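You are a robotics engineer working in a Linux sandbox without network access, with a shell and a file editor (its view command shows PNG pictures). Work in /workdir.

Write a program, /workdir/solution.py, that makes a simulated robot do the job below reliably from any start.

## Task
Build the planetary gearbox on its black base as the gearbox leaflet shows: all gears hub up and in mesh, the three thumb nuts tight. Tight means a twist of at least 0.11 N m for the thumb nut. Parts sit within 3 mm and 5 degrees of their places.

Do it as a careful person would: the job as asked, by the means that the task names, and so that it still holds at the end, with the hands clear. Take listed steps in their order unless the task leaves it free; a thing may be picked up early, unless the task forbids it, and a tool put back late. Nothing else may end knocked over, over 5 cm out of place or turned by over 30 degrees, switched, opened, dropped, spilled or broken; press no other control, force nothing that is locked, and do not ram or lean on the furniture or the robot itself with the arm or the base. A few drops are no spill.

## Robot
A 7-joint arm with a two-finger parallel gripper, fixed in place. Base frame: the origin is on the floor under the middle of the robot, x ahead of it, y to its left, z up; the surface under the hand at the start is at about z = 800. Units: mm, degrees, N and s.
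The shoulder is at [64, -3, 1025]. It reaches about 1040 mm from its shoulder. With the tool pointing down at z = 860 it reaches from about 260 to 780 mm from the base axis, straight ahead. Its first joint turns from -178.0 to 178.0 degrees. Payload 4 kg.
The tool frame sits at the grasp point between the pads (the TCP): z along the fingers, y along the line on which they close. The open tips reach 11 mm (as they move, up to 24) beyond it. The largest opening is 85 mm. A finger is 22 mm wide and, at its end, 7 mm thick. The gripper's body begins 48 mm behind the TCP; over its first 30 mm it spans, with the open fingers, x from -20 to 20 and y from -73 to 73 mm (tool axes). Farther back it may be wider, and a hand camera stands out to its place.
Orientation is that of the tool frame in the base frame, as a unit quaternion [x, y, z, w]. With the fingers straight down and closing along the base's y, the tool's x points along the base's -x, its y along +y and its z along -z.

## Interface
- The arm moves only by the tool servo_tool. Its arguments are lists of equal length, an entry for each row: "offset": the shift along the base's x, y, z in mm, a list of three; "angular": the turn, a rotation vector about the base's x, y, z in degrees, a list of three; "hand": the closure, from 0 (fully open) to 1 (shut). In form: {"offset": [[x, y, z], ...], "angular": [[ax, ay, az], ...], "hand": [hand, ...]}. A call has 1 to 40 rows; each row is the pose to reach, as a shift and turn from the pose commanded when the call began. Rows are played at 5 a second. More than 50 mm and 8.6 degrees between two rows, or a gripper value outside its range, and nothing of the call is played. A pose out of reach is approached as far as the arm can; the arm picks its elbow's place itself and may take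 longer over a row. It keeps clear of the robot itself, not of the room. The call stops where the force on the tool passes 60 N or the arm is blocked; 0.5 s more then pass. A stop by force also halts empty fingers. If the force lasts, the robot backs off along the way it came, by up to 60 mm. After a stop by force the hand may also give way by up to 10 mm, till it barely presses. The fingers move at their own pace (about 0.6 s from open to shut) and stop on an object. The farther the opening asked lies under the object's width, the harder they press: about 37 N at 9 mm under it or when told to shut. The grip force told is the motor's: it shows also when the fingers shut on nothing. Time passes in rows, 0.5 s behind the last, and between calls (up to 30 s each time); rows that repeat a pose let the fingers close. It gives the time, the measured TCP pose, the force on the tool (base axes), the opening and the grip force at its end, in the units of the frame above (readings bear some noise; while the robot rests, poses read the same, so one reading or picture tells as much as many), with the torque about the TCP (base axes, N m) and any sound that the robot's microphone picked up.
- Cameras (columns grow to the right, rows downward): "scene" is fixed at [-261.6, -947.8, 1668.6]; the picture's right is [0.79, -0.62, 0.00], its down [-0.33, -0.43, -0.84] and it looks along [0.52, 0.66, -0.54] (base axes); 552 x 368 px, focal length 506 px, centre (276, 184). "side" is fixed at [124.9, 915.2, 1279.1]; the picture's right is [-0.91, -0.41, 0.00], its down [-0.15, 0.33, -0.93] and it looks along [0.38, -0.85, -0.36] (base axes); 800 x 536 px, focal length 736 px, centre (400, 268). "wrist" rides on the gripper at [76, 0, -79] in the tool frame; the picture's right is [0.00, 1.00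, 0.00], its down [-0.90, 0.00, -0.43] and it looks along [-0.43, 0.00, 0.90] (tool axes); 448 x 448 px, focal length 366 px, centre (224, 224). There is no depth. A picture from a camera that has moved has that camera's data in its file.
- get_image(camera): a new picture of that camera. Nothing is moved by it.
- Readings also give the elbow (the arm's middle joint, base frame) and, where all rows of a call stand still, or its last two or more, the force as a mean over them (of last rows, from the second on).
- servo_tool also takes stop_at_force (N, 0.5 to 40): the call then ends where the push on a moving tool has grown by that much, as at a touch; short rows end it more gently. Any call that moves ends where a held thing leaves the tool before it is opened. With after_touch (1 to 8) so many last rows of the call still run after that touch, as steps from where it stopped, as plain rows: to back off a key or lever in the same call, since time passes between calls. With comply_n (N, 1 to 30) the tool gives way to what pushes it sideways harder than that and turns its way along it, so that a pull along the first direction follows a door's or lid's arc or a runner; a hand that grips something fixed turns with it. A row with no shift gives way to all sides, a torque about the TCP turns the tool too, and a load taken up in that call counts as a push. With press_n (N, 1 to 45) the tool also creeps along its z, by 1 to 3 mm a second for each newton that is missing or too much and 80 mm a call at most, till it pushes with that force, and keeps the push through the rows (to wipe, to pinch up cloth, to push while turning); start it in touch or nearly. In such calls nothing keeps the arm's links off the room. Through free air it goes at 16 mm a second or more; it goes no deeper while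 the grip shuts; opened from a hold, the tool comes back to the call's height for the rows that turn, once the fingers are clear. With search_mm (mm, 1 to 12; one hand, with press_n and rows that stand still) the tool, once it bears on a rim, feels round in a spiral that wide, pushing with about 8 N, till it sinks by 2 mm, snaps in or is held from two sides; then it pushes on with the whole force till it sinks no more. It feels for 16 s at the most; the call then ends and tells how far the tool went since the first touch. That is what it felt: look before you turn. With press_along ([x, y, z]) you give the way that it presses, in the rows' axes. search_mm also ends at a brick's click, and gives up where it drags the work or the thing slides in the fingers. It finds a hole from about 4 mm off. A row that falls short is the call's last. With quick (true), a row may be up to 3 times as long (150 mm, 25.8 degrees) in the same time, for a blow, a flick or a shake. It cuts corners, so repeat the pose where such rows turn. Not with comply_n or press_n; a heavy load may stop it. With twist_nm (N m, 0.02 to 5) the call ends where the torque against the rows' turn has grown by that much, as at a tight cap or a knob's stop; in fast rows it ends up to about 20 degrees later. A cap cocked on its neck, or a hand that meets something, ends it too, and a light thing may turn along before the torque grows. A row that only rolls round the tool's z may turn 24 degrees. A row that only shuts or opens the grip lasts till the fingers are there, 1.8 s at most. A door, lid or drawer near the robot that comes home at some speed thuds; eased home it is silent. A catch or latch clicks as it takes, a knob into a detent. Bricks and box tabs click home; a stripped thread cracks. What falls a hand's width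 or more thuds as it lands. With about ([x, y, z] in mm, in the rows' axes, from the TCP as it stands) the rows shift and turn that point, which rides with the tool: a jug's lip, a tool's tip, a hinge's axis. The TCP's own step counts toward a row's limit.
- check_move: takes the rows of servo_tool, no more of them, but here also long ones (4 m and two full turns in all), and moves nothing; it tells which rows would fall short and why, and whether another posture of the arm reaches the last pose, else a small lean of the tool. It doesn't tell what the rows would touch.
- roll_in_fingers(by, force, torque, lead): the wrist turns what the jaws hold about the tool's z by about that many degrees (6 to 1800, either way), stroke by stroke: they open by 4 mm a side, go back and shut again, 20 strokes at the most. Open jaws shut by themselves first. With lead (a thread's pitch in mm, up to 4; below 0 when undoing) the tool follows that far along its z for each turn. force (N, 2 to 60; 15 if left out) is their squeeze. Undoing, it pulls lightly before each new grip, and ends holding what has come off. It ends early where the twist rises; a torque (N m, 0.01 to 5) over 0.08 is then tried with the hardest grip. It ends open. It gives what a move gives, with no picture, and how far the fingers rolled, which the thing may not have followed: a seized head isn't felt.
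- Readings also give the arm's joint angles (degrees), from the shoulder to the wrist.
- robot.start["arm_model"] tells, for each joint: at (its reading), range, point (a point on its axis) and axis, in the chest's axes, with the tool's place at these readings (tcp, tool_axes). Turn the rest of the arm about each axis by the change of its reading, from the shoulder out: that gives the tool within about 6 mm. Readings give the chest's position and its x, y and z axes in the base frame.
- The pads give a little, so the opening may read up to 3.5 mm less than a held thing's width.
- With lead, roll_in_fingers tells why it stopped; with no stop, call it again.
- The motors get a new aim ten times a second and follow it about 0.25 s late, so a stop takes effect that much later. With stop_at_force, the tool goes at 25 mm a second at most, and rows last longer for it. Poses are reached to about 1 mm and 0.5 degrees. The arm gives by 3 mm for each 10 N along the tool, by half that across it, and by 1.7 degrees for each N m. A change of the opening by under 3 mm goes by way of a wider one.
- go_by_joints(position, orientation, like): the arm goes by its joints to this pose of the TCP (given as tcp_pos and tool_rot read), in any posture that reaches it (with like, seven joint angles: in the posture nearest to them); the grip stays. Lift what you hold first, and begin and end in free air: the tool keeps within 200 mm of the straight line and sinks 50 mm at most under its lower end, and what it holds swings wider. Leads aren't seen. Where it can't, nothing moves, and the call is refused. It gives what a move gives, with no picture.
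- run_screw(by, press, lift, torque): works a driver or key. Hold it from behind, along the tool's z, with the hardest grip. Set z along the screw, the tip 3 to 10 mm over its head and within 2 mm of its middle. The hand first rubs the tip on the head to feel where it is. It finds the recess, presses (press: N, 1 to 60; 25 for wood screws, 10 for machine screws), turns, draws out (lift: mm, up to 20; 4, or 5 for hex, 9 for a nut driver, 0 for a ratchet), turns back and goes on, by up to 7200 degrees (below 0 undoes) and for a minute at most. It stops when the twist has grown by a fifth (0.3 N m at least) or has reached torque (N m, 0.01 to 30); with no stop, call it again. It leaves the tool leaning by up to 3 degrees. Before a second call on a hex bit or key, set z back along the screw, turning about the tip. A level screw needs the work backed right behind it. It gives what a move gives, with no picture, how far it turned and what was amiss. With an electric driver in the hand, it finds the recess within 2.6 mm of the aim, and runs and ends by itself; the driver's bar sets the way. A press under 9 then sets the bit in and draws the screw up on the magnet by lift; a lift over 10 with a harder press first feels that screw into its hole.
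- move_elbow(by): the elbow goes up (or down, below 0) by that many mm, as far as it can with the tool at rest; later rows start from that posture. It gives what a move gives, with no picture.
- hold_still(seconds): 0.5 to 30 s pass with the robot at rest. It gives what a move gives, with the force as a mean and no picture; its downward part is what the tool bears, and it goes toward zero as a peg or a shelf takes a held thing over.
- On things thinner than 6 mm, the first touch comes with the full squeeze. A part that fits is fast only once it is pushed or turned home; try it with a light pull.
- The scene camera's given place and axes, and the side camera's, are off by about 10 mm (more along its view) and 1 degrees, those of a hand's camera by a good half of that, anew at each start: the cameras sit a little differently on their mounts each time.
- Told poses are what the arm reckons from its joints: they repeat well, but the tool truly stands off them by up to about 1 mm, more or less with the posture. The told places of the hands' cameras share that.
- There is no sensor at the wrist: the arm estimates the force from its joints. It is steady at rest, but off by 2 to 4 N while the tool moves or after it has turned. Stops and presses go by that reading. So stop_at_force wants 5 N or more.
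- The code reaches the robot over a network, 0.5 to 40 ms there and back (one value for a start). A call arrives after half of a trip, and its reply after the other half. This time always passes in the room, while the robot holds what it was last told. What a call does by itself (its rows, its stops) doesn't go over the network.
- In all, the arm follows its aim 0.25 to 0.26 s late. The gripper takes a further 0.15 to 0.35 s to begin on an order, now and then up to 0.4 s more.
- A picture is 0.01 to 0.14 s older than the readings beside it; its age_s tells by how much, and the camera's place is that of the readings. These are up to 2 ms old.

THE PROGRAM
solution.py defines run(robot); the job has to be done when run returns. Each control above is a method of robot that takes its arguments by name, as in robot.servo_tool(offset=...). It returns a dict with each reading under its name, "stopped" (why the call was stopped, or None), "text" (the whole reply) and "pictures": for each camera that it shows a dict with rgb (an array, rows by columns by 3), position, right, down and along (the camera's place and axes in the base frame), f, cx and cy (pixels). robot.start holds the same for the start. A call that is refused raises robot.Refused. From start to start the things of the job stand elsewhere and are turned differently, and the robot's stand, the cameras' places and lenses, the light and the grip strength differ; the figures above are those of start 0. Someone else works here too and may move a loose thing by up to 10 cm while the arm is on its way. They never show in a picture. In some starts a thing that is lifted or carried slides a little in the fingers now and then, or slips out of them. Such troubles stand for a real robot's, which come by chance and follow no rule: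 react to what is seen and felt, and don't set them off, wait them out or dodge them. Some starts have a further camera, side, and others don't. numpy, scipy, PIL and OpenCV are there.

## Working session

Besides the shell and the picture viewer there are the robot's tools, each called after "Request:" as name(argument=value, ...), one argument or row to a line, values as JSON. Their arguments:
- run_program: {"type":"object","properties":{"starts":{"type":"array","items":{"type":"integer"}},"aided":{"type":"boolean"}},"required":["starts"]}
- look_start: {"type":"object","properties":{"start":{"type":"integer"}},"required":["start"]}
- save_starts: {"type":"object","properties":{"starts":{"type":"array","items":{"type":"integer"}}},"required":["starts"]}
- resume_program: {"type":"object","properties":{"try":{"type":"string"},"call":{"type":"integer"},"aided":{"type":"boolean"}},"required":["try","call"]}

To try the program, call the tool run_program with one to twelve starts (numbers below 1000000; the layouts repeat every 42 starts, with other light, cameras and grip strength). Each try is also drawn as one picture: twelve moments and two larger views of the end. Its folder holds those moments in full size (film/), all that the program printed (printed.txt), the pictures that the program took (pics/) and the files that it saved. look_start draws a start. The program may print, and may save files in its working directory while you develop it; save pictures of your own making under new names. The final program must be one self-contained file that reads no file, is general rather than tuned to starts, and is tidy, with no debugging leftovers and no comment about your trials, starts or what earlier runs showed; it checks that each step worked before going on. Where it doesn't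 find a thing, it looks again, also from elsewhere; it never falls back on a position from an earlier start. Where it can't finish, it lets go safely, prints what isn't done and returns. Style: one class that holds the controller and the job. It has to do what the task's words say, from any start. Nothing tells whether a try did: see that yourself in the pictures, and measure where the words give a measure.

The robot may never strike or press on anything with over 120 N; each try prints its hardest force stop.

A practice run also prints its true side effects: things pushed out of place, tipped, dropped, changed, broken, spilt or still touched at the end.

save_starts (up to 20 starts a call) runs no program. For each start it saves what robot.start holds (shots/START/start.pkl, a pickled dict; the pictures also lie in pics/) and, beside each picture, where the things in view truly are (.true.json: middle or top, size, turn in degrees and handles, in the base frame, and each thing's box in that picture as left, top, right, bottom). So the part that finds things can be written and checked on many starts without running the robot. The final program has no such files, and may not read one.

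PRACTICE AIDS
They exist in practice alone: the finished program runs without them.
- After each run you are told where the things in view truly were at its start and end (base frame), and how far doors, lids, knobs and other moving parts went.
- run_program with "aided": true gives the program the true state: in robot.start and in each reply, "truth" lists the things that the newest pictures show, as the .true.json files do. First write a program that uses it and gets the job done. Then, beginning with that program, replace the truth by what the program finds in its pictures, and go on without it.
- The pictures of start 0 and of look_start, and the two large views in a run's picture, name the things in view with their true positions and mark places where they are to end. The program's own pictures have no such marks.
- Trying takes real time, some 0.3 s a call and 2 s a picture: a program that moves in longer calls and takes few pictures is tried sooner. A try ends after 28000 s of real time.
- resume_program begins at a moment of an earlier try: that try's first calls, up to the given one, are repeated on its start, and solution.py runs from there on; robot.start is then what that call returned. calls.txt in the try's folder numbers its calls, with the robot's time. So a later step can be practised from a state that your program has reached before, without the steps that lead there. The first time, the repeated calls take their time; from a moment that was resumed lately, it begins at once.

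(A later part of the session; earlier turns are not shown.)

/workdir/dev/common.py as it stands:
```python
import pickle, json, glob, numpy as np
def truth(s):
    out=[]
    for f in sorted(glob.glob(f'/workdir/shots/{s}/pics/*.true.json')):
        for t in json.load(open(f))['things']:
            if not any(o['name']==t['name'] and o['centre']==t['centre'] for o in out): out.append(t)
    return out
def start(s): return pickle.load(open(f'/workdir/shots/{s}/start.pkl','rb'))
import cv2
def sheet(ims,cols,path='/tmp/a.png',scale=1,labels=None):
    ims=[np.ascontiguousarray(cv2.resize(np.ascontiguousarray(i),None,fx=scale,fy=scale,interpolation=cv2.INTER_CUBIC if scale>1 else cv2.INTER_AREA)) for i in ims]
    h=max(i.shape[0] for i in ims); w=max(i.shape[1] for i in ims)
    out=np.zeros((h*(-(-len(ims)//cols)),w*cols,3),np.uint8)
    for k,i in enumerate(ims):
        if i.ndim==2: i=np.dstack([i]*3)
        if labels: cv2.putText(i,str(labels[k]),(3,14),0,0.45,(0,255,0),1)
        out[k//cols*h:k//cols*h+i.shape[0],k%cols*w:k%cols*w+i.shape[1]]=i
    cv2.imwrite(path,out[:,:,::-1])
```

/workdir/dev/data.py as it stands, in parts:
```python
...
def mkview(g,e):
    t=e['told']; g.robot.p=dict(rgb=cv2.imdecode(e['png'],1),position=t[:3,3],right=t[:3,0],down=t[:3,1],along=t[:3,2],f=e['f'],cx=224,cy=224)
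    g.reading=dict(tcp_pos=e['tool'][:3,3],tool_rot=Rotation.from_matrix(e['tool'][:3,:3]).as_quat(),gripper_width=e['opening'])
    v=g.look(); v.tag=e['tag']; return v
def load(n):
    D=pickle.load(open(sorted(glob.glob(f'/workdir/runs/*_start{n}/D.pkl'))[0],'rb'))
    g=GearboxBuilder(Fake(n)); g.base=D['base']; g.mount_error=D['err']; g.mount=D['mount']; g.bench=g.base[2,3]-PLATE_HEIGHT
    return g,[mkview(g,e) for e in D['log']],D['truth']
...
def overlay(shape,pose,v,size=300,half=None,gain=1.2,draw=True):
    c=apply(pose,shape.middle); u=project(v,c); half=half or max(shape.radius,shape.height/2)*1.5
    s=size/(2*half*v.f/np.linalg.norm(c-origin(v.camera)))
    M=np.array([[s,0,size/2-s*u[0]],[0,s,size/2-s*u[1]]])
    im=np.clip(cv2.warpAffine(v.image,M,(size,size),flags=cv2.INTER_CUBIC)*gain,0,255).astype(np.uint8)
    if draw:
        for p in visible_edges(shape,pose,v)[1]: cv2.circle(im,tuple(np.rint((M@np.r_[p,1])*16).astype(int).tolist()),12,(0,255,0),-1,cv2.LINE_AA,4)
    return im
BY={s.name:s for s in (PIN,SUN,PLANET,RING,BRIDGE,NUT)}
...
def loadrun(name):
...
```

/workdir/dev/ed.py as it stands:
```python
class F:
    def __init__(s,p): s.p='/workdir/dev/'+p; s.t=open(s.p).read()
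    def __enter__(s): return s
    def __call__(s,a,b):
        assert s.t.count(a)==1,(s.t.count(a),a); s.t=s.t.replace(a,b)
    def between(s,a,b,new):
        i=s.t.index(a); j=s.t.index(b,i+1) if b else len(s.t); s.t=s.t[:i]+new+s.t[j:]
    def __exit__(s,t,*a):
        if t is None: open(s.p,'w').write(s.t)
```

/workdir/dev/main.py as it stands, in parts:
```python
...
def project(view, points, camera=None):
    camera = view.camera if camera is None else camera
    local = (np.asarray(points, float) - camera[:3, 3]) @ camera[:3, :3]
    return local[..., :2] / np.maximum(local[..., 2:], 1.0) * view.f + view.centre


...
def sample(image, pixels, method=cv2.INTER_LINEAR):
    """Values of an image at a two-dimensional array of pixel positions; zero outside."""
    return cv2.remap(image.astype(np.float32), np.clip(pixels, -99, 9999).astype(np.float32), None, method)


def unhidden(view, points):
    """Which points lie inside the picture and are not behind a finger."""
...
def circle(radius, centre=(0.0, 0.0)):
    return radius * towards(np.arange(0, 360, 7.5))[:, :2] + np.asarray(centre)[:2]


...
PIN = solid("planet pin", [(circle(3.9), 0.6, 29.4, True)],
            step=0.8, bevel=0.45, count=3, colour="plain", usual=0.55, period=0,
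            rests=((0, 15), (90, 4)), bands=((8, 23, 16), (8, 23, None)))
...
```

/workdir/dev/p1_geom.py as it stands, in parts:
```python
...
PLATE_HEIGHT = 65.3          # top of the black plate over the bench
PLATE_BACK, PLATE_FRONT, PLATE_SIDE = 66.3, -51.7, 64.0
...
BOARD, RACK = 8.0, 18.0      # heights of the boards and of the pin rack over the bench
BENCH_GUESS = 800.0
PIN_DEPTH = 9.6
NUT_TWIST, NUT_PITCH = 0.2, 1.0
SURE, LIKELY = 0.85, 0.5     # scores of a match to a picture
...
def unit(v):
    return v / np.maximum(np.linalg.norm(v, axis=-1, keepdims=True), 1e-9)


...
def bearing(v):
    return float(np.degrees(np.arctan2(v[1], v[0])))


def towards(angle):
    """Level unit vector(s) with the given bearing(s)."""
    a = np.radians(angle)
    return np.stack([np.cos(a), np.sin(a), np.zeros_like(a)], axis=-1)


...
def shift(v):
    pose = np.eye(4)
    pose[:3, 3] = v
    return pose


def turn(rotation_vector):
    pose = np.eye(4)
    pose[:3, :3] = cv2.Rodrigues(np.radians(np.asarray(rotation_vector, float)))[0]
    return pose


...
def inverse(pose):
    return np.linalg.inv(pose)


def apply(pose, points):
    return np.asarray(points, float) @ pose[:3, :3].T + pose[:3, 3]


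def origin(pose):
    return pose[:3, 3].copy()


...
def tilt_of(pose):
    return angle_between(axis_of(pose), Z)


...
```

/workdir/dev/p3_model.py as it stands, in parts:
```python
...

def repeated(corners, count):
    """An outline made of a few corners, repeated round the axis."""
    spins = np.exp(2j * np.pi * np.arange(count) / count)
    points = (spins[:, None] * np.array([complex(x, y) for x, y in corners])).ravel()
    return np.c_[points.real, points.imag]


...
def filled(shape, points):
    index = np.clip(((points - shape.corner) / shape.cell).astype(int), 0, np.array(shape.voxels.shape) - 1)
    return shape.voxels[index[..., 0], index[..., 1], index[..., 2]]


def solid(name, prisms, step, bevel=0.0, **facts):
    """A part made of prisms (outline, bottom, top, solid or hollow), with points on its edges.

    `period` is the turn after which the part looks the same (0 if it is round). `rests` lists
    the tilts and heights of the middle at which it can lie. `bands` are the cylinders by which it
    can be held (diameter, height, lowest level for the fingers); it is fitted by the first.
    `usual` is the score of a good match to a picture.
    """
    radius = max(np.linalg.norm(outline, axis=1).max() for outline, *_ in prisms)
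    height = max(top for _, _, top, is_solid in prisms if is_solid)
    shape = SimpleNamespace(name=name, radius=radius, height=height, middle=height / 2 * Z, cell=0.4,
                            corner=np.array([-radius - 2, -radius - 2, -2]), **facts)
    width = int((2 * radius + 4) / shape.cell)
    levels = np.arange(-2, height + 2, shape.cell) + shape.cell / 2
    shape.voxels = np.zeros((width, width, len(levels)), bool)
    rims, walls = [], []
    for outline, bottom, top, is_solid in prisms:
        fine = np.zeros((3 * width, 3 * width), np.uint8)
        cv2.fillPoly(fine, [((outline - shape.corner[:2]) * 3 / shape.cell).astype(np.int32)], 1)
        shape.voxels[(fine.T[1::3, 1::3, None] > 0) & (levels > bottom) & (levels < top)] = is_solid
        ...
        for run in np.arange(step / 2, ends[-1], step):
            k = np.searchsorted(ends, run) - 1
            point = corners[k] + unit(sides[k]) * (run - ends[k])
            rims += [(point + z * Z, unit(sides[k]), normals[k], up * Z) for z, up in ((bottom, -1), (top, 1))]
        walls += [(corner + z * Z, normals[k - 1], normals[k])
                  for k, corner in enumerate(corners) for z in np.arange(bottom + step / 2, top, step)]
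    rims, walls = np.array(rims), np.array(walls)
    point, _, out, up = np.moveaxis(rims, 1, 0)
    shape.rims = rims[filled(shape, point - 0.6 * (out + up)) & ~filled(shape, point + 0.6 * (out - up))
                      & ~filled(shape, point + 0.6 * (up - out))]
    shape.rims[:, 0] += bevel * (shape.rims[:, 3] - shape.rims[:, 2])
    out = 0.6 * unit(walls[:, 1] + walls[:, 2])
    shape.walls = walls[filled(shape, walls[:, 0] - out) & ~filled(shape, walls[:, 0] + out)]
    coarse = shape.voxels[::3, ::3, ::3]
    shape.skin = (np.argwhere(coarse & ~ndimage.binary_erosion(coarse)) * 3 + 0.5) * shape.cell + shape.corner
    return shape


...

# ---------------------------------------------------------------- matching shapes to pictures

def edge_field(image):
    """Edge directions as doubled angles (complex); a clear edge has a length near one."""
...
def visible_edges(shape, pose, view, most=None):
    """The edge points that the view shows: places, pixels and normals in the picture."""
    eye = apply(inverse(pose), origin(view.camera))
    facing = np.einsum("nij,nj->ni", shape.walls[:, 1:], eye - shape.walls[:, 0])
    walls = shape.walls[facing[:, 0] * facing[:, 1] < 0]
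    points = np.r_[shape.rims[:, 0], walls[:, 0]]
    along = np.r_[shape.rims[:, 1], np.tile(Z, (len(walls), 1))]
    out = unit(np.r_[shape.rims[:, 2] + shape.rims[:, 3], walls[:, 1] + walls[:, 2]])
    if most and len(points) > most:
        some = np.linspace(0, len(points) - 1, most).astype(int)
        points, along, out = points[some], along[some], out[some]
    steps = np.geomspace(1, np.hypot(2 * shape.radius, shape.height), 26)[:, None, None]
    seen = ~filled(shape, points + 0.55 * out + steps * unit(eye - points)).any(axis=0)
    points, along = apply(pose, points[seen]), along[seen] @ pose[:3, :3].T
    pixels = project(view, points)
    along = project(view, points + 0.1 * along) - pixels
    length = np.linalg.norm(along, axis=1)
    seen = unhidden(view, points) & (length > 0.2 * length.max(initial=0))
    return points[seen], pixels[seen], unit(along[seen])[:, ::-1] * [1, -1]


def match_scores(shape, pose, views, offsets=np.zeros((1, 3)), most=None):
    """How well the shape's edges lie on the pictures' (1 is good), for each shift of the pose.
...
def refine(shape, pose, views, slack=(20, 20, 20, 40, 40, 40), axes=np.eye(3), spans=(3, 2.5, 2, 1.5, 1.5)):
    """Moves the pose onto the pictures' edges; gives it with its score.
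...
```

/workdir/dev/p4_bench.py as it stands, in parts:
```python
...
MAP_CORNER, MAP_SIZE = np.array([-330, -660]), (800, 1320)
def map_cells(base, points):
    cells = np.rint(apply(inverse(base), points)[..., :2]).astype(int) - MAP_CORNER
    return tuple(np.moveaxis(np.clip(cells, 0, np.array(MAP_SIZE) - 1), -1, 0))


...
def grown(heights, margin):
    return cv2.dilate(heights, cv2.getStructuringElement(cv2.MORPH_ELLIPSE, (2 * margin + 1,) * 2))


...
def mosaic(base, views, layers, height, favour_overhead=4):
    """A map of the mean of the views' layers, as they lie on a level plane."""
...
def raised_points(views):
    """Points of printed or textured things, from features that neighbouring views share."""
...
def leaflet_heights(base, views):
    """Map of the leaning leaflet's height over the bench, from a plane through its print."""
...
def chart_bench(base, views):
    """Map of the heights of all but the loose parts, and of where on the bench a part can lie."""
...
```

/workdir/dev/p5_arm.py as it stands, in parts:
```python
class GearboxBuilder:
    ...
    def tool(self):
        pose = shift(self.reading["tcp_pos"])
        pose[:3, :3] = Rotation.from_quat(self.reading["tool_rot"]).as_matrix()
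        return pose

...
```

```bash
cd /workdir/runs; ls -d 011*; grep -v '^   #' 011_start12*/log.txt | cut -c1-250 | sed 's/v-1 //'; grep '^   #' 011_start12*/log.txt | cut -c60-250
```

```text
011_start12
@1 {'centre': [668.0, 5.0, 921.0], 'yaw': 167.0, 'tilt': 0, 'foot_top_z': [914.0, 929.0]}
@3 0.03 the twist at the wrist rose to the torque asked for 78.00 3 None {'centre': [668.0, 5.0, 921.0], 'yaw': 92.0, 'tilt': 0, 'foot_top_z': [913.0, 928.0]}
@5 0.06 the twist at the wrist rose to the torque asked for 123.00 4 None {'centre': [668.0, 5.0, 920.0], 'yaw': -34.0, 'tilt': 0, 'foot_top_z': [913.0, 928.0]}
@7 0.11 the twist at the wrist rose to the torque asked for 12.00 2 None {'centre': [668.0, 5.0, 920.0], 'yaw': -51.0, 'tilt': 0, 'foot_top_z': [913.0, 928.0]}
@9 0.15 the twist at the wrist rose to the torque asked for 2.00 2 None {'centre': [668.0, 5.0, 920.0], 'yaw': -55.0, 'tilt': 0, 'foot_top_z': [913.0, 928.0]}
@11 0.20 the twist at the wrist rose to the torque asked for 334.00 6 None {'centre': [669.0, 5.0, 920.0], 'yaw': -59.0, 'tilt': 0, 'foot_top_z': [913.0, 928.0]}
@13 0.20 the twist at the wrist rose to the torque asked for 29.00 2 None {'centre': [669.0, 5.0, 920.0], 'yaw': -59.0, 'tilt': 0, 'foot_top_z': [913.0, 928.0]}
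@15 0.25 the twist at the wrist rose to the torque asked for 359.00 5 None {'centre': [669.0, 5.0, 920.0], 'yaw': -62.0, 'tilt': 0, 'foot_top_z': [913.0, 928.0]}
@17 0.30 None 450.00 4 None {'centre': [669.0, 5.0, 920.0], 'yaw': -64.0, 'tilt': 0, 'foot_top_z': [913.0, 928.0]}
@19 0.40 None 450.00 4 None {'centre': [669.0, 5.0, 920.0], 'yaw': -65.0, 'tilt': 0, 'foot_top_z': [913.0, 928.0]}
@21 0.60 it turns too hard, or the strokes slip, at about 0.31 N m 169.00 4 None {'centre': [669.0, 5.0, 920.0], 'yaw': -66.0, 'tilt': 0, 'foot_top_z': [913.0, 928.0]}
-> [667.9, 4.9, 941.7] F[0.1, -0.9, -0.5] T[-0.22, -0.05, -0.02] w33.6/0.1 q[6, 45, 14, 59, -10, 76, -63] the twist at the wrist rose to the torque asked for {'fingers rolled': 78.0, 'strokes
-> [667.8, 5.0, 941.5] F[0.4, -0.6, -0.9] T[0.04, 0.12, -0.09] w32.8/0.1 q[1, 44, 2, 59, -2, 75, -17] the twist at the wrist rose to the torque asked for {'fingers rolled': 123.0, 'strokes': 
-> [667.9, 5.1, 941.5] F[0.6, -1.9, -0.5] T[0.13, -0.02, -0.01] w32.8/0.0 q[4, 44, 7, 59, -4, 75, -34] the twist at the wrist rose to the torque asked for {'fingers rolled': 12.0, 'strokes': 
-> [668.6, 5.0, 941.3] F[1.6, -0.4, -1.4] T[0.05, 0.21, -0.08] w32.8/0.1 q[4, 45, 8, 59, -5, 76, -37] the twist at the wrist rose to the torque asked for {'fingers rolled': 2.0, 'strokes': 2}
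-> [667.7, 5.1, 941.6] F[0.3, -1.5, -1.5] T[0.21, 0.07, 0.06] w32.8/0.1 q[2, 44, 3, 59, -1, 75, -17] the twist at the wrist rose to the torque asked for {'fingers rolled': 334.0, 'strokes': 6
-> [667.8, 5.5, 941.7] F[-0.2, -1.3, 0.3] T[0.07, 0.03, -0.12] w32.8/0.1 q[5, 44, 10, 59, -6, 75, -45] the twist at the wrist rose to the torque asked for {'fingers rolled': 29.0, 'strokes': 
 -> [668.2, 5.6, 942.2] F[1.1, 0.0, -1.5] T[-0.19, 0.19, 0.01] w33.3/0.0 q[6, 45, 12, 59, -8, 76, -54] the twist at the wrist rose to the torque asked for {'fingers rolled': 359.0, 'strokes':
-> [668.2, 4.9, 943.1] F[1.0, -1.5, -0.8] T[-0.02, -0.13, 0.1] w33.9/0.0 q[15, 47, 32, 59, -22, 78, -135]  {'fingers rolled': 450.0, 'strokes': 4}
-> [668.4, 5.2, 943.3] F[1.1, 0.3, -0.9] T[-0.27, 0.23, -0.2] w33.9/0.0 q[7, 45, 12, 59, -8, 76, -53]  {'fingers rolled': 450.0, 'strokes': 4}
-> [669.2, 4.1, 943.4] F[1.2, -1.1, -0.2] T[0.08, 0.09, -0.06] w33.3/0.1 q[7, 45, 13, 58, -8, 77, -57] it turns too hard, or the strokes slip, at about 0.31 N m {'fingers rolled': 169.0, 'str
```

```bash
cd /workdir/runs; for s in 0 8 9 12; do echo == $s; grep '^@' 010_start$s/log.txt | grep 'CHECK_GRIP' | sed 's/^@[0-9]* v[0-9]* CHECK_GRIP True//; s/[][]//g' | awk '{printf "%.1f,%.1f r%.1f,%.1f s%.2f %s", $1,$2,$5,$6,$7,(NR%2?"> ":"| ")}' ; echo; grep 'PICK True' 010_start$s/log.txt | awk '{printf "%s/%s ",$(NF-1),$NF}'; echo; grep 'INSPECT True' 010_start$s/log.txt | awk '{printf "%s ",$(NF-1)}'; echo; done; cd ../dev;  export OMP_NUM_THREADS=1 OPENBLAS_NUM_THREADS=1; cat > t8.py <<'EOF'
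from data import *
g,E=loadrun(sys.argv[1]); ims=[];L=[]
for k,e in enumerate(E):
    if e['tag']=='check_grip' and E[k-1]['tag']=='check_grip':
        v=mkview(g,e); s=BY[e['held'][0]]; ims.append(overlay(s,v.tool@e['held'][1],v,size=280)); L.append(k)
sheet([ims[i] for i in (0,3,4,7,8,9)],3,labels=None)
EOF
python3 t8.py 010_start8
```

```text
== 0
0.2,0.0 r0.3,-0.0 s0.92 > 0.0,-0.5 r0.2,-0.0 s0.71 | -0.4,-0.8 r0.2,0.1 s0.82 > -0.6,-0.5 r0.0,0.1 s1.53 | -0.0,0.1 r0.1,0.0 s0.30 > -0.2,-1.2 r0.1,-0.2 s1.02 | 0.1,-0.3 r-0.0,-0.1 s1.41 > -0.2,-0.2 r-0.2,0.6 s1.74 | 0.2,-0.4 r0.1,-0.3 s1.10 > 0.1,-0.3 r0.2,0.8 s1.09 | -0.2,-0.5 r0.2,-1.1 s0.83 > -0.8,0.0 r0.2,1.1 s1.08 | -0.2,-0.4 r0.1,-1.3 s1.08 > 0.3,0.1 r0.2,1.0 s1.19 | 0.5,-0.6 r-0.1,0.1 s1.20 > 0.3,0.0 r-0.1,0.1 s1.23 | -1.1,-0.2 r0.0,-0.6 s1.03 > 0.4,-0.5 r-0.1,0.0 s0.99 | 0.1,-0.4 r-0.1,-0.2 s0.87 > -0.1,-0.1 r-0.1,0.1 s0.86 | 0.2,0.4 r0.1,0.2 s0.69 > -0.3,-1.0 r-0.2,0.1 s0.82 | -0.3,-0.3 r-0.2,-0.6 s0.82 > 0.5,-0.4 r-0.0,-0.2 s0.88 | -0.5,-0.1 r-0.1,0.0 s0.84 > 
8.00/37.10 8.00/37.10 8.00/36.80 16.80/37.30 14.40/36.90 14.80/37.00 14.40/36.90 11.60/37.30 33.20/37.30 21.60/36.50 21.60/36.80 21.20/36.60 22.00/37.10 
1.25 1.18 0.77 1.50 1.32 1.28 1.20 1.18 1.05 0.99 0.98 0.85 1.01 
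== 8
-0.0,-0.3 r-0.0,0.0 s1.19 > -0.0,-0.1 r-0.0,0.0 s0.87 | -0.3,-0.2 r-0.0,-0.0 s0.92 > -0.4,0.0 r0.1,0.0 s1.57 | -0.4,-0.1 r-0.0,-0.0 s0.84 > 0.1,-0.1 r-0.1,-0.1 s1.07 | -0.3,-0.9 r0.1,-0.5 s1.47 > 0.6,-0.1 r0.1,-0.0 s1.58 | -0.3,-0.7 r0.1,-1.0 s1.09 > 0.3,0.1 r0.3,1.7 s1.19 | -0.3,-0.7 r0.0,-0.5 s0.84 > 0.1,0.8 r0.4,2.0 s1.24 | -0.0,-0.3 r0.1,-0.3 s1.13 > 0.3,-0.1 r0.3,0.1 s1.28 | 0.1,-0.4 r-0.1,0.1 s1.16 > 0.1,0.1 r0.2,0.1 s1.20 | -0.1,-0.5 r0.1,0.0 s1.06 > 0.2,0.6 r0.1,-0.0 s1.00 | -0.2,-0.5 r-0.5,0.1 s0.89 > -0.2,-0.0 r0.3,-0.1 s0.97 | -0.3,-0.9 r-0.4,-0.0 s0.95 > -0.5,0.2 r0.1,0.1 s0.81 | 0.1,-0.2 r0.1,0.1 s0.74 > -1.1,-0.4 r-0.2,0.0 s0.88 | 
8.10/26.20 8.10/25.90 8.10/26.00 16.80/26.30 14.80/25.40 14.50/25.70 14.50/25.60 11.90/25.90 33.60/25.20 22.00/25.90 22.00/25.60 21.20/25.90 
1.34 1.29 1.09 1.53 1.29 1.27 1.30 1.12 1.05 1.05 1.03 1.06 1.07 
== 9
0.1,-0.1 r0.1,-0.0 s0.76 > 0.1,0.2 r-0.2,-0.0 s1.39 | 0.1,-0.8 r0.0,0.0 s1.45 > -0.3,0.1 r-0.2,0.0 s1.32 | -0.0,-0.1 r0.2,-0.0 s1.11 > -0.2,0.1 r-0.1,0.0 s1.02 | -0.2,0.4 r0.0,0.2 s1.50 > 0.7,-0.5 r-0.4,-0.5 s1.55 | -0.2,-0.1 r0.3,1.2 s0.94 > -0.1,0.1 r0.4,0.6 s1.14 | 0.2,0.0 r0.2,-0.1 s0.92 > 0.1,-0.4 r0.2,0.4 s1.10 | -0.1,0.2 r0.2,-0.1 s1.03 > 0.1,-0.5 r0.2,-0.1 s1.25 | -0.0,-0.2 r-0.1,0.0 s1.14 > 0.4,0.0 r0.2,0.2 s1.18 | -0.1,-0.4 r-0.1,0.1 s1.02 > -0.0,0.2 r-0.1,0.1 s0.96 | -0.0,-0.4 r-0.2,0.1 s0.89 > -0.0,0.0 r0.3,-0.0 s0.95 | -0.1,-0.2 r-0.1,0.1 s0.88 > -0.5,0.3 r0.3,-0.1 s0.82 | -0.1,-0.2 r-0.1,-0.1 s0.79 > 0.5,0.3 r0.2,0.1 s0.90 | 
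8.00/38.30 8.00/37.80 8.00/38.00 15.70/37.80 14.10/38.20 14.70/37.60 14.40/37.30 12.20/37.70 33.90/37.60 22.10/37.70 21.10/37.60 21.80/37.50 
1.22 1.07 1.33 1.55 1.22 1.27 1.22 1.18 1.06 1.05 1.08 0.98 0.99 
== 12
0.7,0.4 r0.1,-0.0 s0.81 > 0.3,0.3 r0.1,-0.1 s1.31 | 0.4,0.2 r-0.0,0.1 s1.21 > -0.4,0.2 r-0.1,0.2 s1.56 | -0.0,-0.1 r0.2,0.0 s0.96 > 0.4,0.2 r0.1,-0.0 s1.47 | -0.5,0.0 r-0.0,-0.4 s1.53 > -0.1,0.1 r-0.2,-0.1 s1.43 | -0.1,0.2 r0.4,1.1 s0.99 > 0.0,-0.2 r0.5,-0.3 s1.21 | 0.2,0.2 r0.3,0.6 s0.98 > -0.1,-0.0 r0.5,-0.5 s0.98 | -0.2,0.2 r0.3,1.8 s0.87 > 0.5,-0.3 r0.4,-0.8 s0.93 | 0.3,0.3 r0.4,0.1 s1.19 > 0.1,0.1 r0.3,0.2 s1.13 | 0.1,-0.0 r0.2,0.0 s1.06 > 0.1,0.1 r-0.1,0.1 s0.98 | -0.2,0.1 r-0.3,-0.2 s0.89 > -0.7,0.1 r0.4,0.1 s1.01 | -0.7,0.1 r-0.2,-0.1 s0.97 > -0.2,0.5 r0.4,0.2 s0.92 | 0.3,0.3 r0.1,0.0 s0.77 > -0.6,-0.2 r0.5,-0.2 s0.93 | 
8.00/20.60 8.00/20.60 8.00/20.70 16.30/20.80 14.10/20.90 14.70/20.70 14.10/20.50 12.00/21.10 33.30/21.40 22.10/20.80 21.60/20.50 22.10/20.40 
1.24 1.36 1.01 1.56 1.24 1.28 1.22 1.16 1.04 1.04 1.04 0.99 
```

View /tmp/a.png

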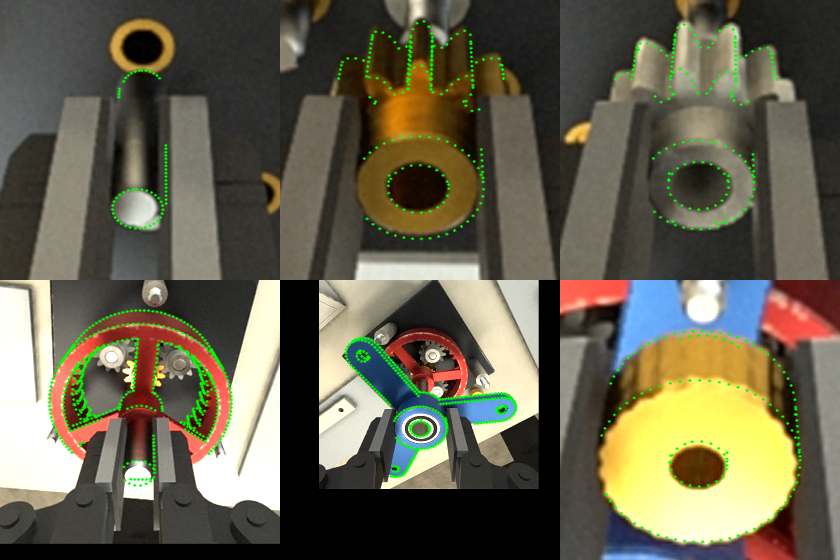

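```bash
cd /workdir/dev;  export OMP_NUM_THREADS=1 OPENBLAS_NUM_THREADS=1; python3 t5.py 1 2 | cut -c1-160; python3 - <<'EOF'
from data import *
ims=[]
for n in (1,2):
    g,V,T=load(n); V=V[11:]; ch=chart_bench(g.base,V)
    m=mosaic(g.base,V,[v.image for v in V],g.bench+4,30).astype(np.uint8)
    e=cv2.morphologyEx((ch[0]>g.bench+19).astype(np.uint8),cv2.MORPH_GRADIENT,np.ones((2,2)))>0; m[e]=(255,0,0)
    for t in truth(n):
        if 'pin' in t['name']:
            r,c=map_cells(g.base,np.array(t['centre'])); cv2.circle(m,(int(c),int(r)),22,(0,255,0))
    ims.append(m[200:560,400:950])
sheet(ims,2)
EOF
```

```text
start 1 18 15
   thumb nut [610.6 305.2 806.3] 1.06 tilt 17 MOVE pitch 20 lean 6 20 to [373.5 395.  799.4] 0 [ 0.   0.  18.3] 3
   sun gear [610.6 197.  808.8] 1.2 tilt 0 MOVE pitch 10 lean 10 10 to [373.5 395.  799. ] 0 [ 4.4 -0.  32.7] 2
   planet pin [527.1 350.4 820.7] 0.67 tilt 91 MOVE pitch 80 lean 11 10 to [359.4 378.5 803.4] 90 [ 8.6 -0.  22.2] 1
   planet pin [559.5 317.2 803. ] 0.61 tilt 89 MOVE pitch 90 lean 1 0 to [379.1 400.2 803.4] 90 [-8.6 -0.  22.2] 1
   the planet pin lies where the hand can't take it [516.  499.8 813.2] 0.5604652827817125
   the planet pin lies where the hand can't take it [ 601.8 -171.3  803.6] 0.5426210209089112
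start 2 25 13
   thumb nut [ 734.  -316.4  808.5] 0.82 tilt 48 MOVE pitch 60 lean 12 60 to [523.1 205.6 799.2] 0 [-8.6  0.  22.1] 3
   thumb nut [572.9 152.8 814.7] 0.57 tilt 176 MOVE pitch 150 lean 34 60 to [517.4 160.  810.2] 90 [-3.  -0.  20.3] 4
   planet gear [702.4 307.  807.9] 1.19 tilt 0 MOVE pitch 0 lean 0 0 to [523.1 205.6 799.3] 0 [ 3.   0.  20.1] 5
   planet pin [760.8 -39.  813.6] 0.81 tilt 0 MOVE pitch 0 lean 0 0 to [518.2 185.6 799.5] 0 [-8.6 -0.  22.2] 2
   the planet pin lies where the hand can't take it [667.3  49.9 813.4] 0.6033525573187706
   the planet pin lies where the hand can't take it [666.6 202.9 812.5] 0.5624135125548604
   the planet pin lies where the hand can't take it [ 710.2 -203.5  804.1] 0.548621357241575
```

View /tmp/a.png

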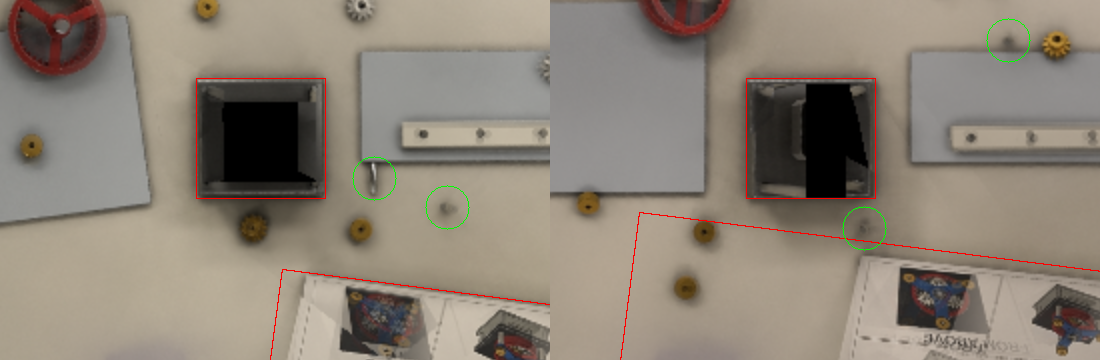

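```bash
cd /workdir/dev;  export OMP_NUM_THREADS=1 OPENBLAS_NUM_THREADS=1; python3 - <<'EOF'
from ed import F
with F('p1_geom.py') as f:
    f('BENCH_GUESS = 800.0\n','LEAFLET_WIDTH, LEAFLET_LENGTH, LEAFLET_LEAN = 420.0, 325.0, 54.0\nBENCH_GUESS = 800.0\n')
with F('p3_model.py') as f:
    f('def solid(name, prisms, step, bevel=0.0, **facts):','def solid(name, prisms, step, bevel=0.0, cell=0.4, **facts):')
    f('cell=0.4,\n','cell=cell,\n')
    f('''    shape.rims = rims[filled(shape, point - 0.6 * (out + up)) & ~filled(shape, point + 0.6 * (out - up))
                      & ~filled(shape, point + 0.6 * (up - out))]''','''    out, up = 1.5 * cell * out, 1.5 * cell * up
    shape.rims = rims[filled(shape, point - out - up)
                      & ~filled(shape, point + out - up) & ~filled(shape, point + up - out)]''')
    f('out = 0.6 * unit(walls','out = 1.5 * cell * unit(walls')
    f('points + 0.55 * out + steps','points + 1.4 * shape.cell * out + steps')
    f('''def repeated(''','''def rectangle(near, far, side):
    return np.array([(near, -side), (far, -side), (far, side), (near, side)], float)


def repeated(''')
    f('''

# ---------------------------------------------------------------- matching''','''PLATE = solid("base plate", [(rectangle(PLATE_FRONT, PLATE_BACK, PLATE_SIDE), -2, 0, True)],
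              step=2.5, cell=1.0, usual=0.6)
LEAFLET = solid("leaflet", [(rectangle(-LEAFLET_LENGTH / 2, LEAFLET_LENGTH / 2, LEAFLET_WIDTH / 2), -2, 0, True)],
                step=5.0, cell=1.0, usual=0.5)


# ---------------------------------------------------------------- matching''')
EOF
cat > t9.py <<'EOF'
from data import *
import time
np.set_printoptions(precision=2,suppress=True)
def get(n):
    if n.isdigit(): g,V,T=load(int(n)); return g,V[11:],int(n)
    g,E=loadrun(n); k=[i for i,e in enumerate(E) if e['tag']=='survey'][:19]; k=[i for i in k if i<k[0]+19]
    return g,[mkview(g,E[i]) for i in k],int(n.split('start')[-1])
if __name__=='__main__':
  ims=[]
  for n,c,yaw in (('008_start3',(758,207,933),-5),('010_start12',(877,190,933),1)):
    g,V,_=get(n)
    pose=shift(c)@turn(Z*yaw)@turn(-Y*54)
    p,s=refine(LEAFLET,pose,V,spans=(6,5,4,3,2,2,1.5)); print(origin(p),tilt_of(p),bearing(p[:3,1]),s,apply(p,[-162.5,0,0]))
    for v in (V[-4],V[-1]):
        im=v.image.copy()
        for q in visible_edges(LEAFLET,p,v)[1]: cv2.circle(im,np.rint(q).astype(int).tolist(),1,(0,200,0),-1)
        ims.append(im)
  sheet(ims,4,scale=0.8)
EOF
python3 t9.py
```

```text
Traceback (most recent call last):
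  File "/workdir/dev/t9.py", line 1, in <module>
    from data import *
  File "/workdir/dev/data.py", line 5, in <module>
    from main import *
  File "/workdir/dev/main.py", line 366, in <module>
    LEAFLET = solid("leaflet", [(rectangle(-LEAFLET_LENGTH / 2, LEAFLET_LENGTH / 2, LEAFLET_WIDTH / 2), -2, 0, True)],
  File "/workdir/dev/main.py", line 328, in solid
    out = 1.5 * cell * unit(walls[:, 1] + walls[:, 2])
                            ~~~~~^^^^^^
IndexError: too many indices for array: array is 1-dimensional, but 2 were indexed
```

View /tmp/a.png

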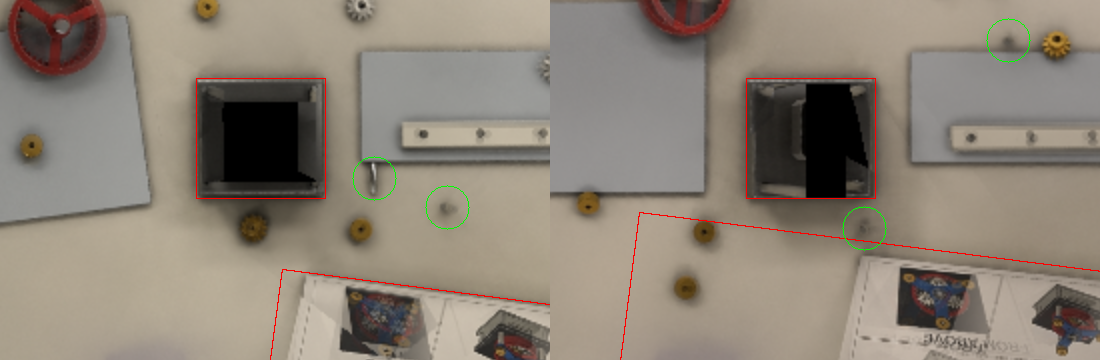

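```bash
cd /workdir/dev;  export OMP_NUM_THREADS=1 OPENBLAS_NUM_THREADS=1; python3 - <<'EOF'
from ed import F
with F('p3_model.py') as f:
    f('rims, walls = np.array(rims), np.array(walls)','rims, walls = np.array(rims), np.reshape(walls, (-1, 3, 3))')
    f('PLATE_SIDE), -2, 0, True)]','PLATE_SIDE), 0, PLATE_THICKNESS, True)]')
    f('LEAFLET_WIDTH / 2), -2, 0, True)]','LEAFLET_WIDTH / 2), 0, 2, True)]')
with F('p1_geom.py') as f:
    f('PLATE_BACK, PLATE_FRONT, PLATE_SIDE = 66.3, -51.7, 64.0','PLATE_BACK, PLATE_FRONT, PLATE_SIDE, PLATE_THICKNESS = 66.3, -51.7, 64.0, 12.0')
with F('p4_bench.py') as f:
    f('for level in (0, -12):','for level in (0, -PLATE_THICKNESS):')
    f('local[..., 2] < -12)','local[..., 2] < -PLATE_THICKNESS)')
EOF
python3 t9.py
```

```text
[758. 207. 933.] 54.0 85.0 0.0 [662.85 215.32 801.53]
[877. 190. 933.] 54.0 91.0 0.0 [781.5  188.33 801.53]
```

View /tmp/a.png

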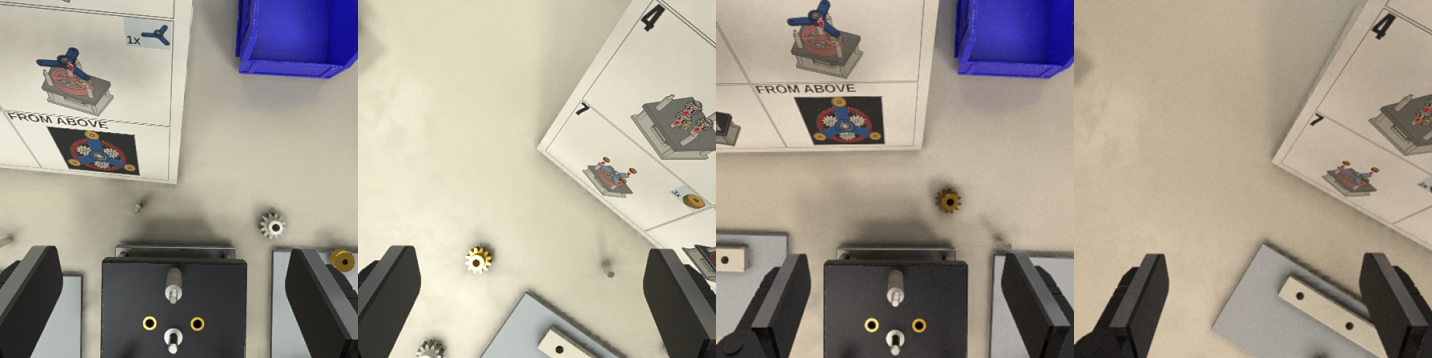

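```bash
cd /workdir/dev;  export OMP_NUM_THREADS=1 OPENBLAS_NUM_THREADS=1; python3 - <<'EOF'
from t9 import *
print(LEAFLET.rims.shape,LEAFLET.walls.shape,LEAFLET.voxels.shape,LEAFLET.voxels.sum(),PLATE.rims.shape,PIN.rims.shape)
g,V,_=get('008_start3'); pose=shift((758,207,933))@turn(Z*-5)@turn(-Y*54)
v=V[-4]; P=apply(pose,LEAFLET.rims[:,0]); print(unhidden(v,P).sum(), [len(visible_edges(LEAFLET,pose,v)[0]) for v in V])
EOF
```

```text
(596, 4, 3) (0, 3, 3) (535, 535, 6) 273650 (394, 4, 3) (62, 4, 3)
150 [0, 0, 0, 0, 0, 0, 0, 0, 0, 0, 0, 0, 0, 0, 0, 0, 0, 0, 0]
```

```bash
cd /workdir/dev;  export OMP_NUM_THREADS=1 OPENBLAS_NUM_THREADS=1; python3 - <<'EOF'
from ed import F
with F('p3_model.py') as f:
    f('''    points, along = apply(pose, points[seen])''','''    seen &= np.abs((along * unit(eye - points)).sum(axis=1)) < 0.98
    points, along = apply(pose, points[seen])''')
    f('''    length = np.linalg.norm(along, axis=1)
    seen = unhidden(view, points) & (length > 0.2 * length.max(initial=0))
''','''    seen = unhidden(view, points)
''')
with F('p4_bench.py') as f:
    f.between('def leaflet_heights','def boxes_round','''def find_leaflet(base, views):
    """Pose of the leaning leaflet's middle, or None: a plane through its print, then its outline."""
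    points = apply(inverse(base), raised_points(views)) + PLATE_HEIGHT * Z
    points = points[(points[:, 2] > 8) & (points[:, 2] < 270) & (points[:, 0] > PLATE_BACK + 20)]
    if len(points) < 10:
        return None
    votes = []
    for skew in np.arange(-25, 25, 0.5):
        feet = points @ towards(skew) - points[:, 2] / np.tan(np.radians(LEAFLET_LEAN))
        counts = (np.abs(feet - feet[:, None]) < 2.5).sum(axis=1)
        votes.append((counts.max(), skew, feet[counts.argmax()]))
    _, skew, foot = max(votes)
    pose = base @ turn(Z * skew) @ shift([foot, 0, -PLATE_HEIGHT]) @ turn(-Y * LEAFLET_LEAN)
    poses = [pose @ shift([LEAFLET_LENGTH / 2, y, -2]) for y in range(-360, 361, 2)]
    pose = max(poses, key=lambda p: match_scores(LEAFLET, p, views[-7:], most=120)[0])
    pose, score = refine(LEAFLET, pose, views, slack=(5, 5, 1, 0.2, 0.2, 1))
    return pose if score > LIKELY else None


''')
    f('''    leaflet = leaflet_heights(base, views)
    if leaflet is None:
        return None
''','''    leaflet_pose = find_leaflet(base, views)
    if leaflet_pose is None:
        return None
    leaflet = np.zeros(MAP_SIZE, np.float32)
    face = apply(leaflet_pose, LEAFLET.skin)
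    leaflet[map_cells(base, face)] = np.maximum(face[:, 2] - bench, RACK + 2)
    leaflet = grown(leaflet, 3)
''')
    f('(grown(leaflet, 4) == 0)','(leaflet == 0)')
EOF
cat > t10.py <<'EOF'
from t9 import *
for n in sys.argv[1:]:
    g,V,_=get(n); t=time.time(); p=find_leaflet(g.base,V)
    if p is None: print(n,None); continue
    print(n,origin(p),round(tilt_of(p),1),round(bearing((inverse(g.base)@p)[:3,1])-90,1),match_scores(LEAFLET,p,V),apply(inverse(g.base)@p,[-162.5,0,0]),round(time.time()-t,1),flush=True)
EOF
python3 t10.py 008_start3 010_start12 010_start0 010_start8 010_start9 0 1 2 5 11 15 26 33 40
```

```text
008_start3 [746.91 206.81 930.13] 54.1 -4.2 [0.65] [139.53 210.17 -66.84] 1.7
010_start12 None
010_start0 [747.9  321.32 931.82] 54.1 2.7 [0.69] [138.59 261.92 -65.44] 1.5
010_start8 [814.96 306.69 931.62] 54.0 -0.2 [0.64] [105.11 254.22 -65.21] 1.6
010_start9 [771.81 311.6  930.21] 54.1 -1.5 [0.59] [162.59 209.96 -66.07] 1.6
0 None
1 [718.49  26.62 930.53] 54.0 -7.8 [0.58] [ 112.96 -162.16  -65.67] 1.5
2 None
5 [617.9  584.33 933.95] 54.0 3.4 [1.15] [158.85 222.99 -63.41] 1.5
11 None
15 [877.67 225.14 929.46] 54.1 -3.3 [0.65] [170.07 175.83 -67.36] 1.6
26 None
33 None
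40 None
```

```bash
cd /workdir/dev;  export OMP_NUM_THREADS=1 OPENBLAS_NUM_THREADS=1; python3 - <<'EOF'
from t9 import *
import main; main.LIKELY=0
ims=[]
for n in ('008_start3','010_start12','5','40'):
    g,V,_=get(n); p=find_leaflet(g.base,V); print(match_scores(LEAFLET,p,V))
    a,b=np.mgrid[170:-190:-1,240:-240:-1]; P=apply(p,np.dstack([a,b,0*a+2]))
    W=[unhidden(v,P)*(np.linalg.norm(P-origin(v.camera),axis=2)/300)**-10 for v in V]
    im=(sum(sample(v.image,project(v,P))*w[...,None] for v,w in zip(V,W))/(sum(W)+1e-9)[...,None]).astype(np.uint8)
    for r in LEAFLET.rims[::3,0]: cv2.circle(im,(int(240-r[1]),int(170-r[0])),1,(0,200,0),-1)
    ims.append(im)
sheet(ims,2)
EOF
```

```text
[0.65]
[0.38]
[1.15]
[0.31]
```

View /tmp/a.png

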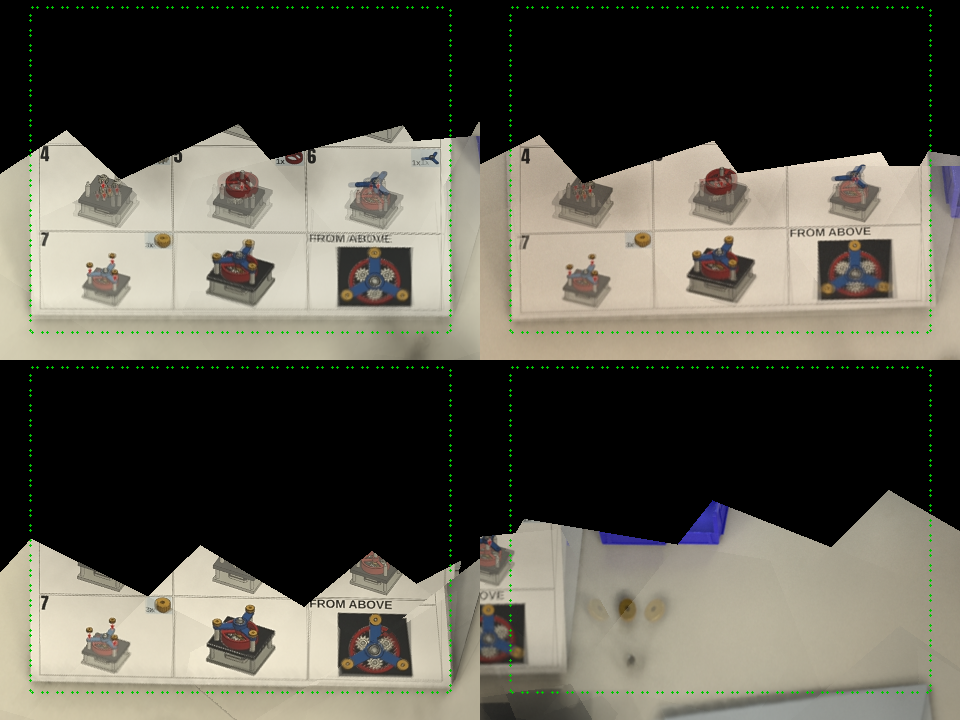

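```bash
cd /workdir/dev;  export OMP_NUM_THREADS=1 OPENBLAS_NUM_THREADS=1; sed -i 's/420.0, 325.0, 54.0/420.0, 297.0, 62.0/' p1_geom.py; sed -i 's/slack=(5, 5, 1, 0.2, 0.2, 1))/slack=(5, 5, 2, 0.5, 0.5, 1))/' p4_bench.py; sed -i 's/-162.5/-148.5/' t10.py; python3 t10.py 008_start3 010_start12 010_start0 010_start8 010_start9 0 1 2 5 11 15 26 33 40
```

```text
008_start3 [736.13 207.36 932.82] 60.2 -4.4 [1.93] [150.14 209.34 -61.36] 1.6
010_start12 [855.03 189.47 933.57] 60.6 0.9 [1.87] [169.63 182.92 -61.81] 1.8
010_start0 [733.94 317.97 932.2 ] 60.4 1.7 [1.79] [146.53 262.37 -62.61] 1.6
010_start8 [800.66 306.28 931.75] 60.6 -0.8 [1.65] [113.36 254.54 -62.94] 1.7
010_start9 [756.87 311.6  930.58] 61.1 -1.8 [1.68] [171.29 209.87 -64.15] 1.7
0 None
1 [758.14 446.62 932.18] 61.6 -7.7 [1.88] [174.21 253.28 -63.08] 1.7
2 None
5 [596.61 581.29 932.98] 62.2 3.0 [1.51] [163.73 223.55 -64.33] 1.6
11 [497.83 585.57 931.69] 61.9 -4.2 [1.22] [184.08 260.22 -64.14] 1.9
15 [862.45 225.32 932.98] 61.1 -3.2 [1.95] [178.44 175.29 -62.26] 1.7
26 None
33 [869.82 255.33 933.87] 61.4 3.9 [1.48] [136.47 193.28 -63.08] 1.6
40 [752.64 249.04 933.56] 61.9 -0.4 [1.08] [121.9  290.51 -64.13] 2.1
```

```bash
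cd /workdir/dev;  export OMP_NUM_THREADS=1 OPENBLAS_NUM_THREADS=1; sed -i 's/420.0, 297.0, 62.0/420.0, 297.0, 60.0/' p1_geom.py; sed -i 's/shift(\[LEAFLET_LENGTH \/ 2, y, -2\])/shift([LEAFLET_LENGTH \/ 2 + 5, y, -2])/' p4_bench.py; sed -i 's/step=5.0, cell=1.0, usual=0.5)/step=5.0, cell=1.0, usual=0.8)/' p3_model.py; python3 t10.py 008_start3 010_start12 010_start0 010_start8 010_start9 0 1 2 5 11 15 26 33 40
```

```text
008_start3 [736.62 207.37 932.73] 59.9 -4.4 [1.2] [150.08 209.34 -61.13] 1.6
010_start12 [856.32 189.43 933.09] 60.0 0.9 [1.17] [169.5  182.89 -61.48] 1.7
010_start0 [734.42 327.44 931.89] 60.1 1.6 [0.94] [146.26 271.72 -62.51] 1.4
010_start8 [801.   306.28 931.93] 60.4 -0.8 [1.04] [113.23 254.57 -62.49] 1.7
010_start9 [758.26 311.58 930.26] 60.4 -1.8 [1.03] [171.06 209.83 -63.57] 1.6
0 [735.25 316.82 930.63] 60.0 1.6 [1.] [147.18 260.55 -63.02] 1.4
1 [760.81 445.96 931.38] 60.3 -7.6 [1.19] [173.95 253.33 -62.22] 1.5
2 None
5 [599.96 581.38 936.33] 61.1 2.9 [1.17] [164.69 223.53 -59.69] 1.5
11 [472.04 620.29 931.45] 60.1 -4.0 [0.7] [186.49 304.52 -62.1 ] 1.8
15 [864.74 225.27 932.1 ] 60.0 -3.2 [1.21] [178.16 175.24 -61.68] 1.7
26 None
33 [872.7  245.85 933.54] 60.3 3.9 [1.16] [136.81 183.85 -62.03] 1.4
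40 [755.96 175.96 934.4 ] 60.2 -0.5 [0.68] [120.71 217.93 -61.2 ] 1.6
```

```bash
cd /workdir/dev;  export OMP_NUM_THREADS=1 OPENBLAS_NUM_THREADS=1; python3 - <<'EOF'
from t9 import *
for n in ('008_start3','010_start12','15'):
    g,V,_=get(n); p=find_leaflet(g.base,V)
    a,b=np.mgrid[-160:-60:0.5,-200:-80:0.5]; P=apply(p,np.dstack([a,b,0*a+2]))
    W=[unhidden(v,P)*(np.linalg.norm(P-origin(v.camera),axis=2)/300)**-10 for v in V]
    im=(sum(sample(v.image,project(v,P))*w[...,None] for v,w in zip(V,W))/(sum(W)+1e-9)[...,None]).mean(2)
    d=im<0.55*np.percentile(im,90); print(a[d.mean(1)>.4,0][[0,-1]],b[0,d.mean(0)>.35][[0,-1]])
EOF
```

```text
[-137.   -69.5] [-170.5  -97.5]
[-136.5  -70. ] [-170.5  -97.5]
[-137.   -69.5] [-171.  -98.]
```

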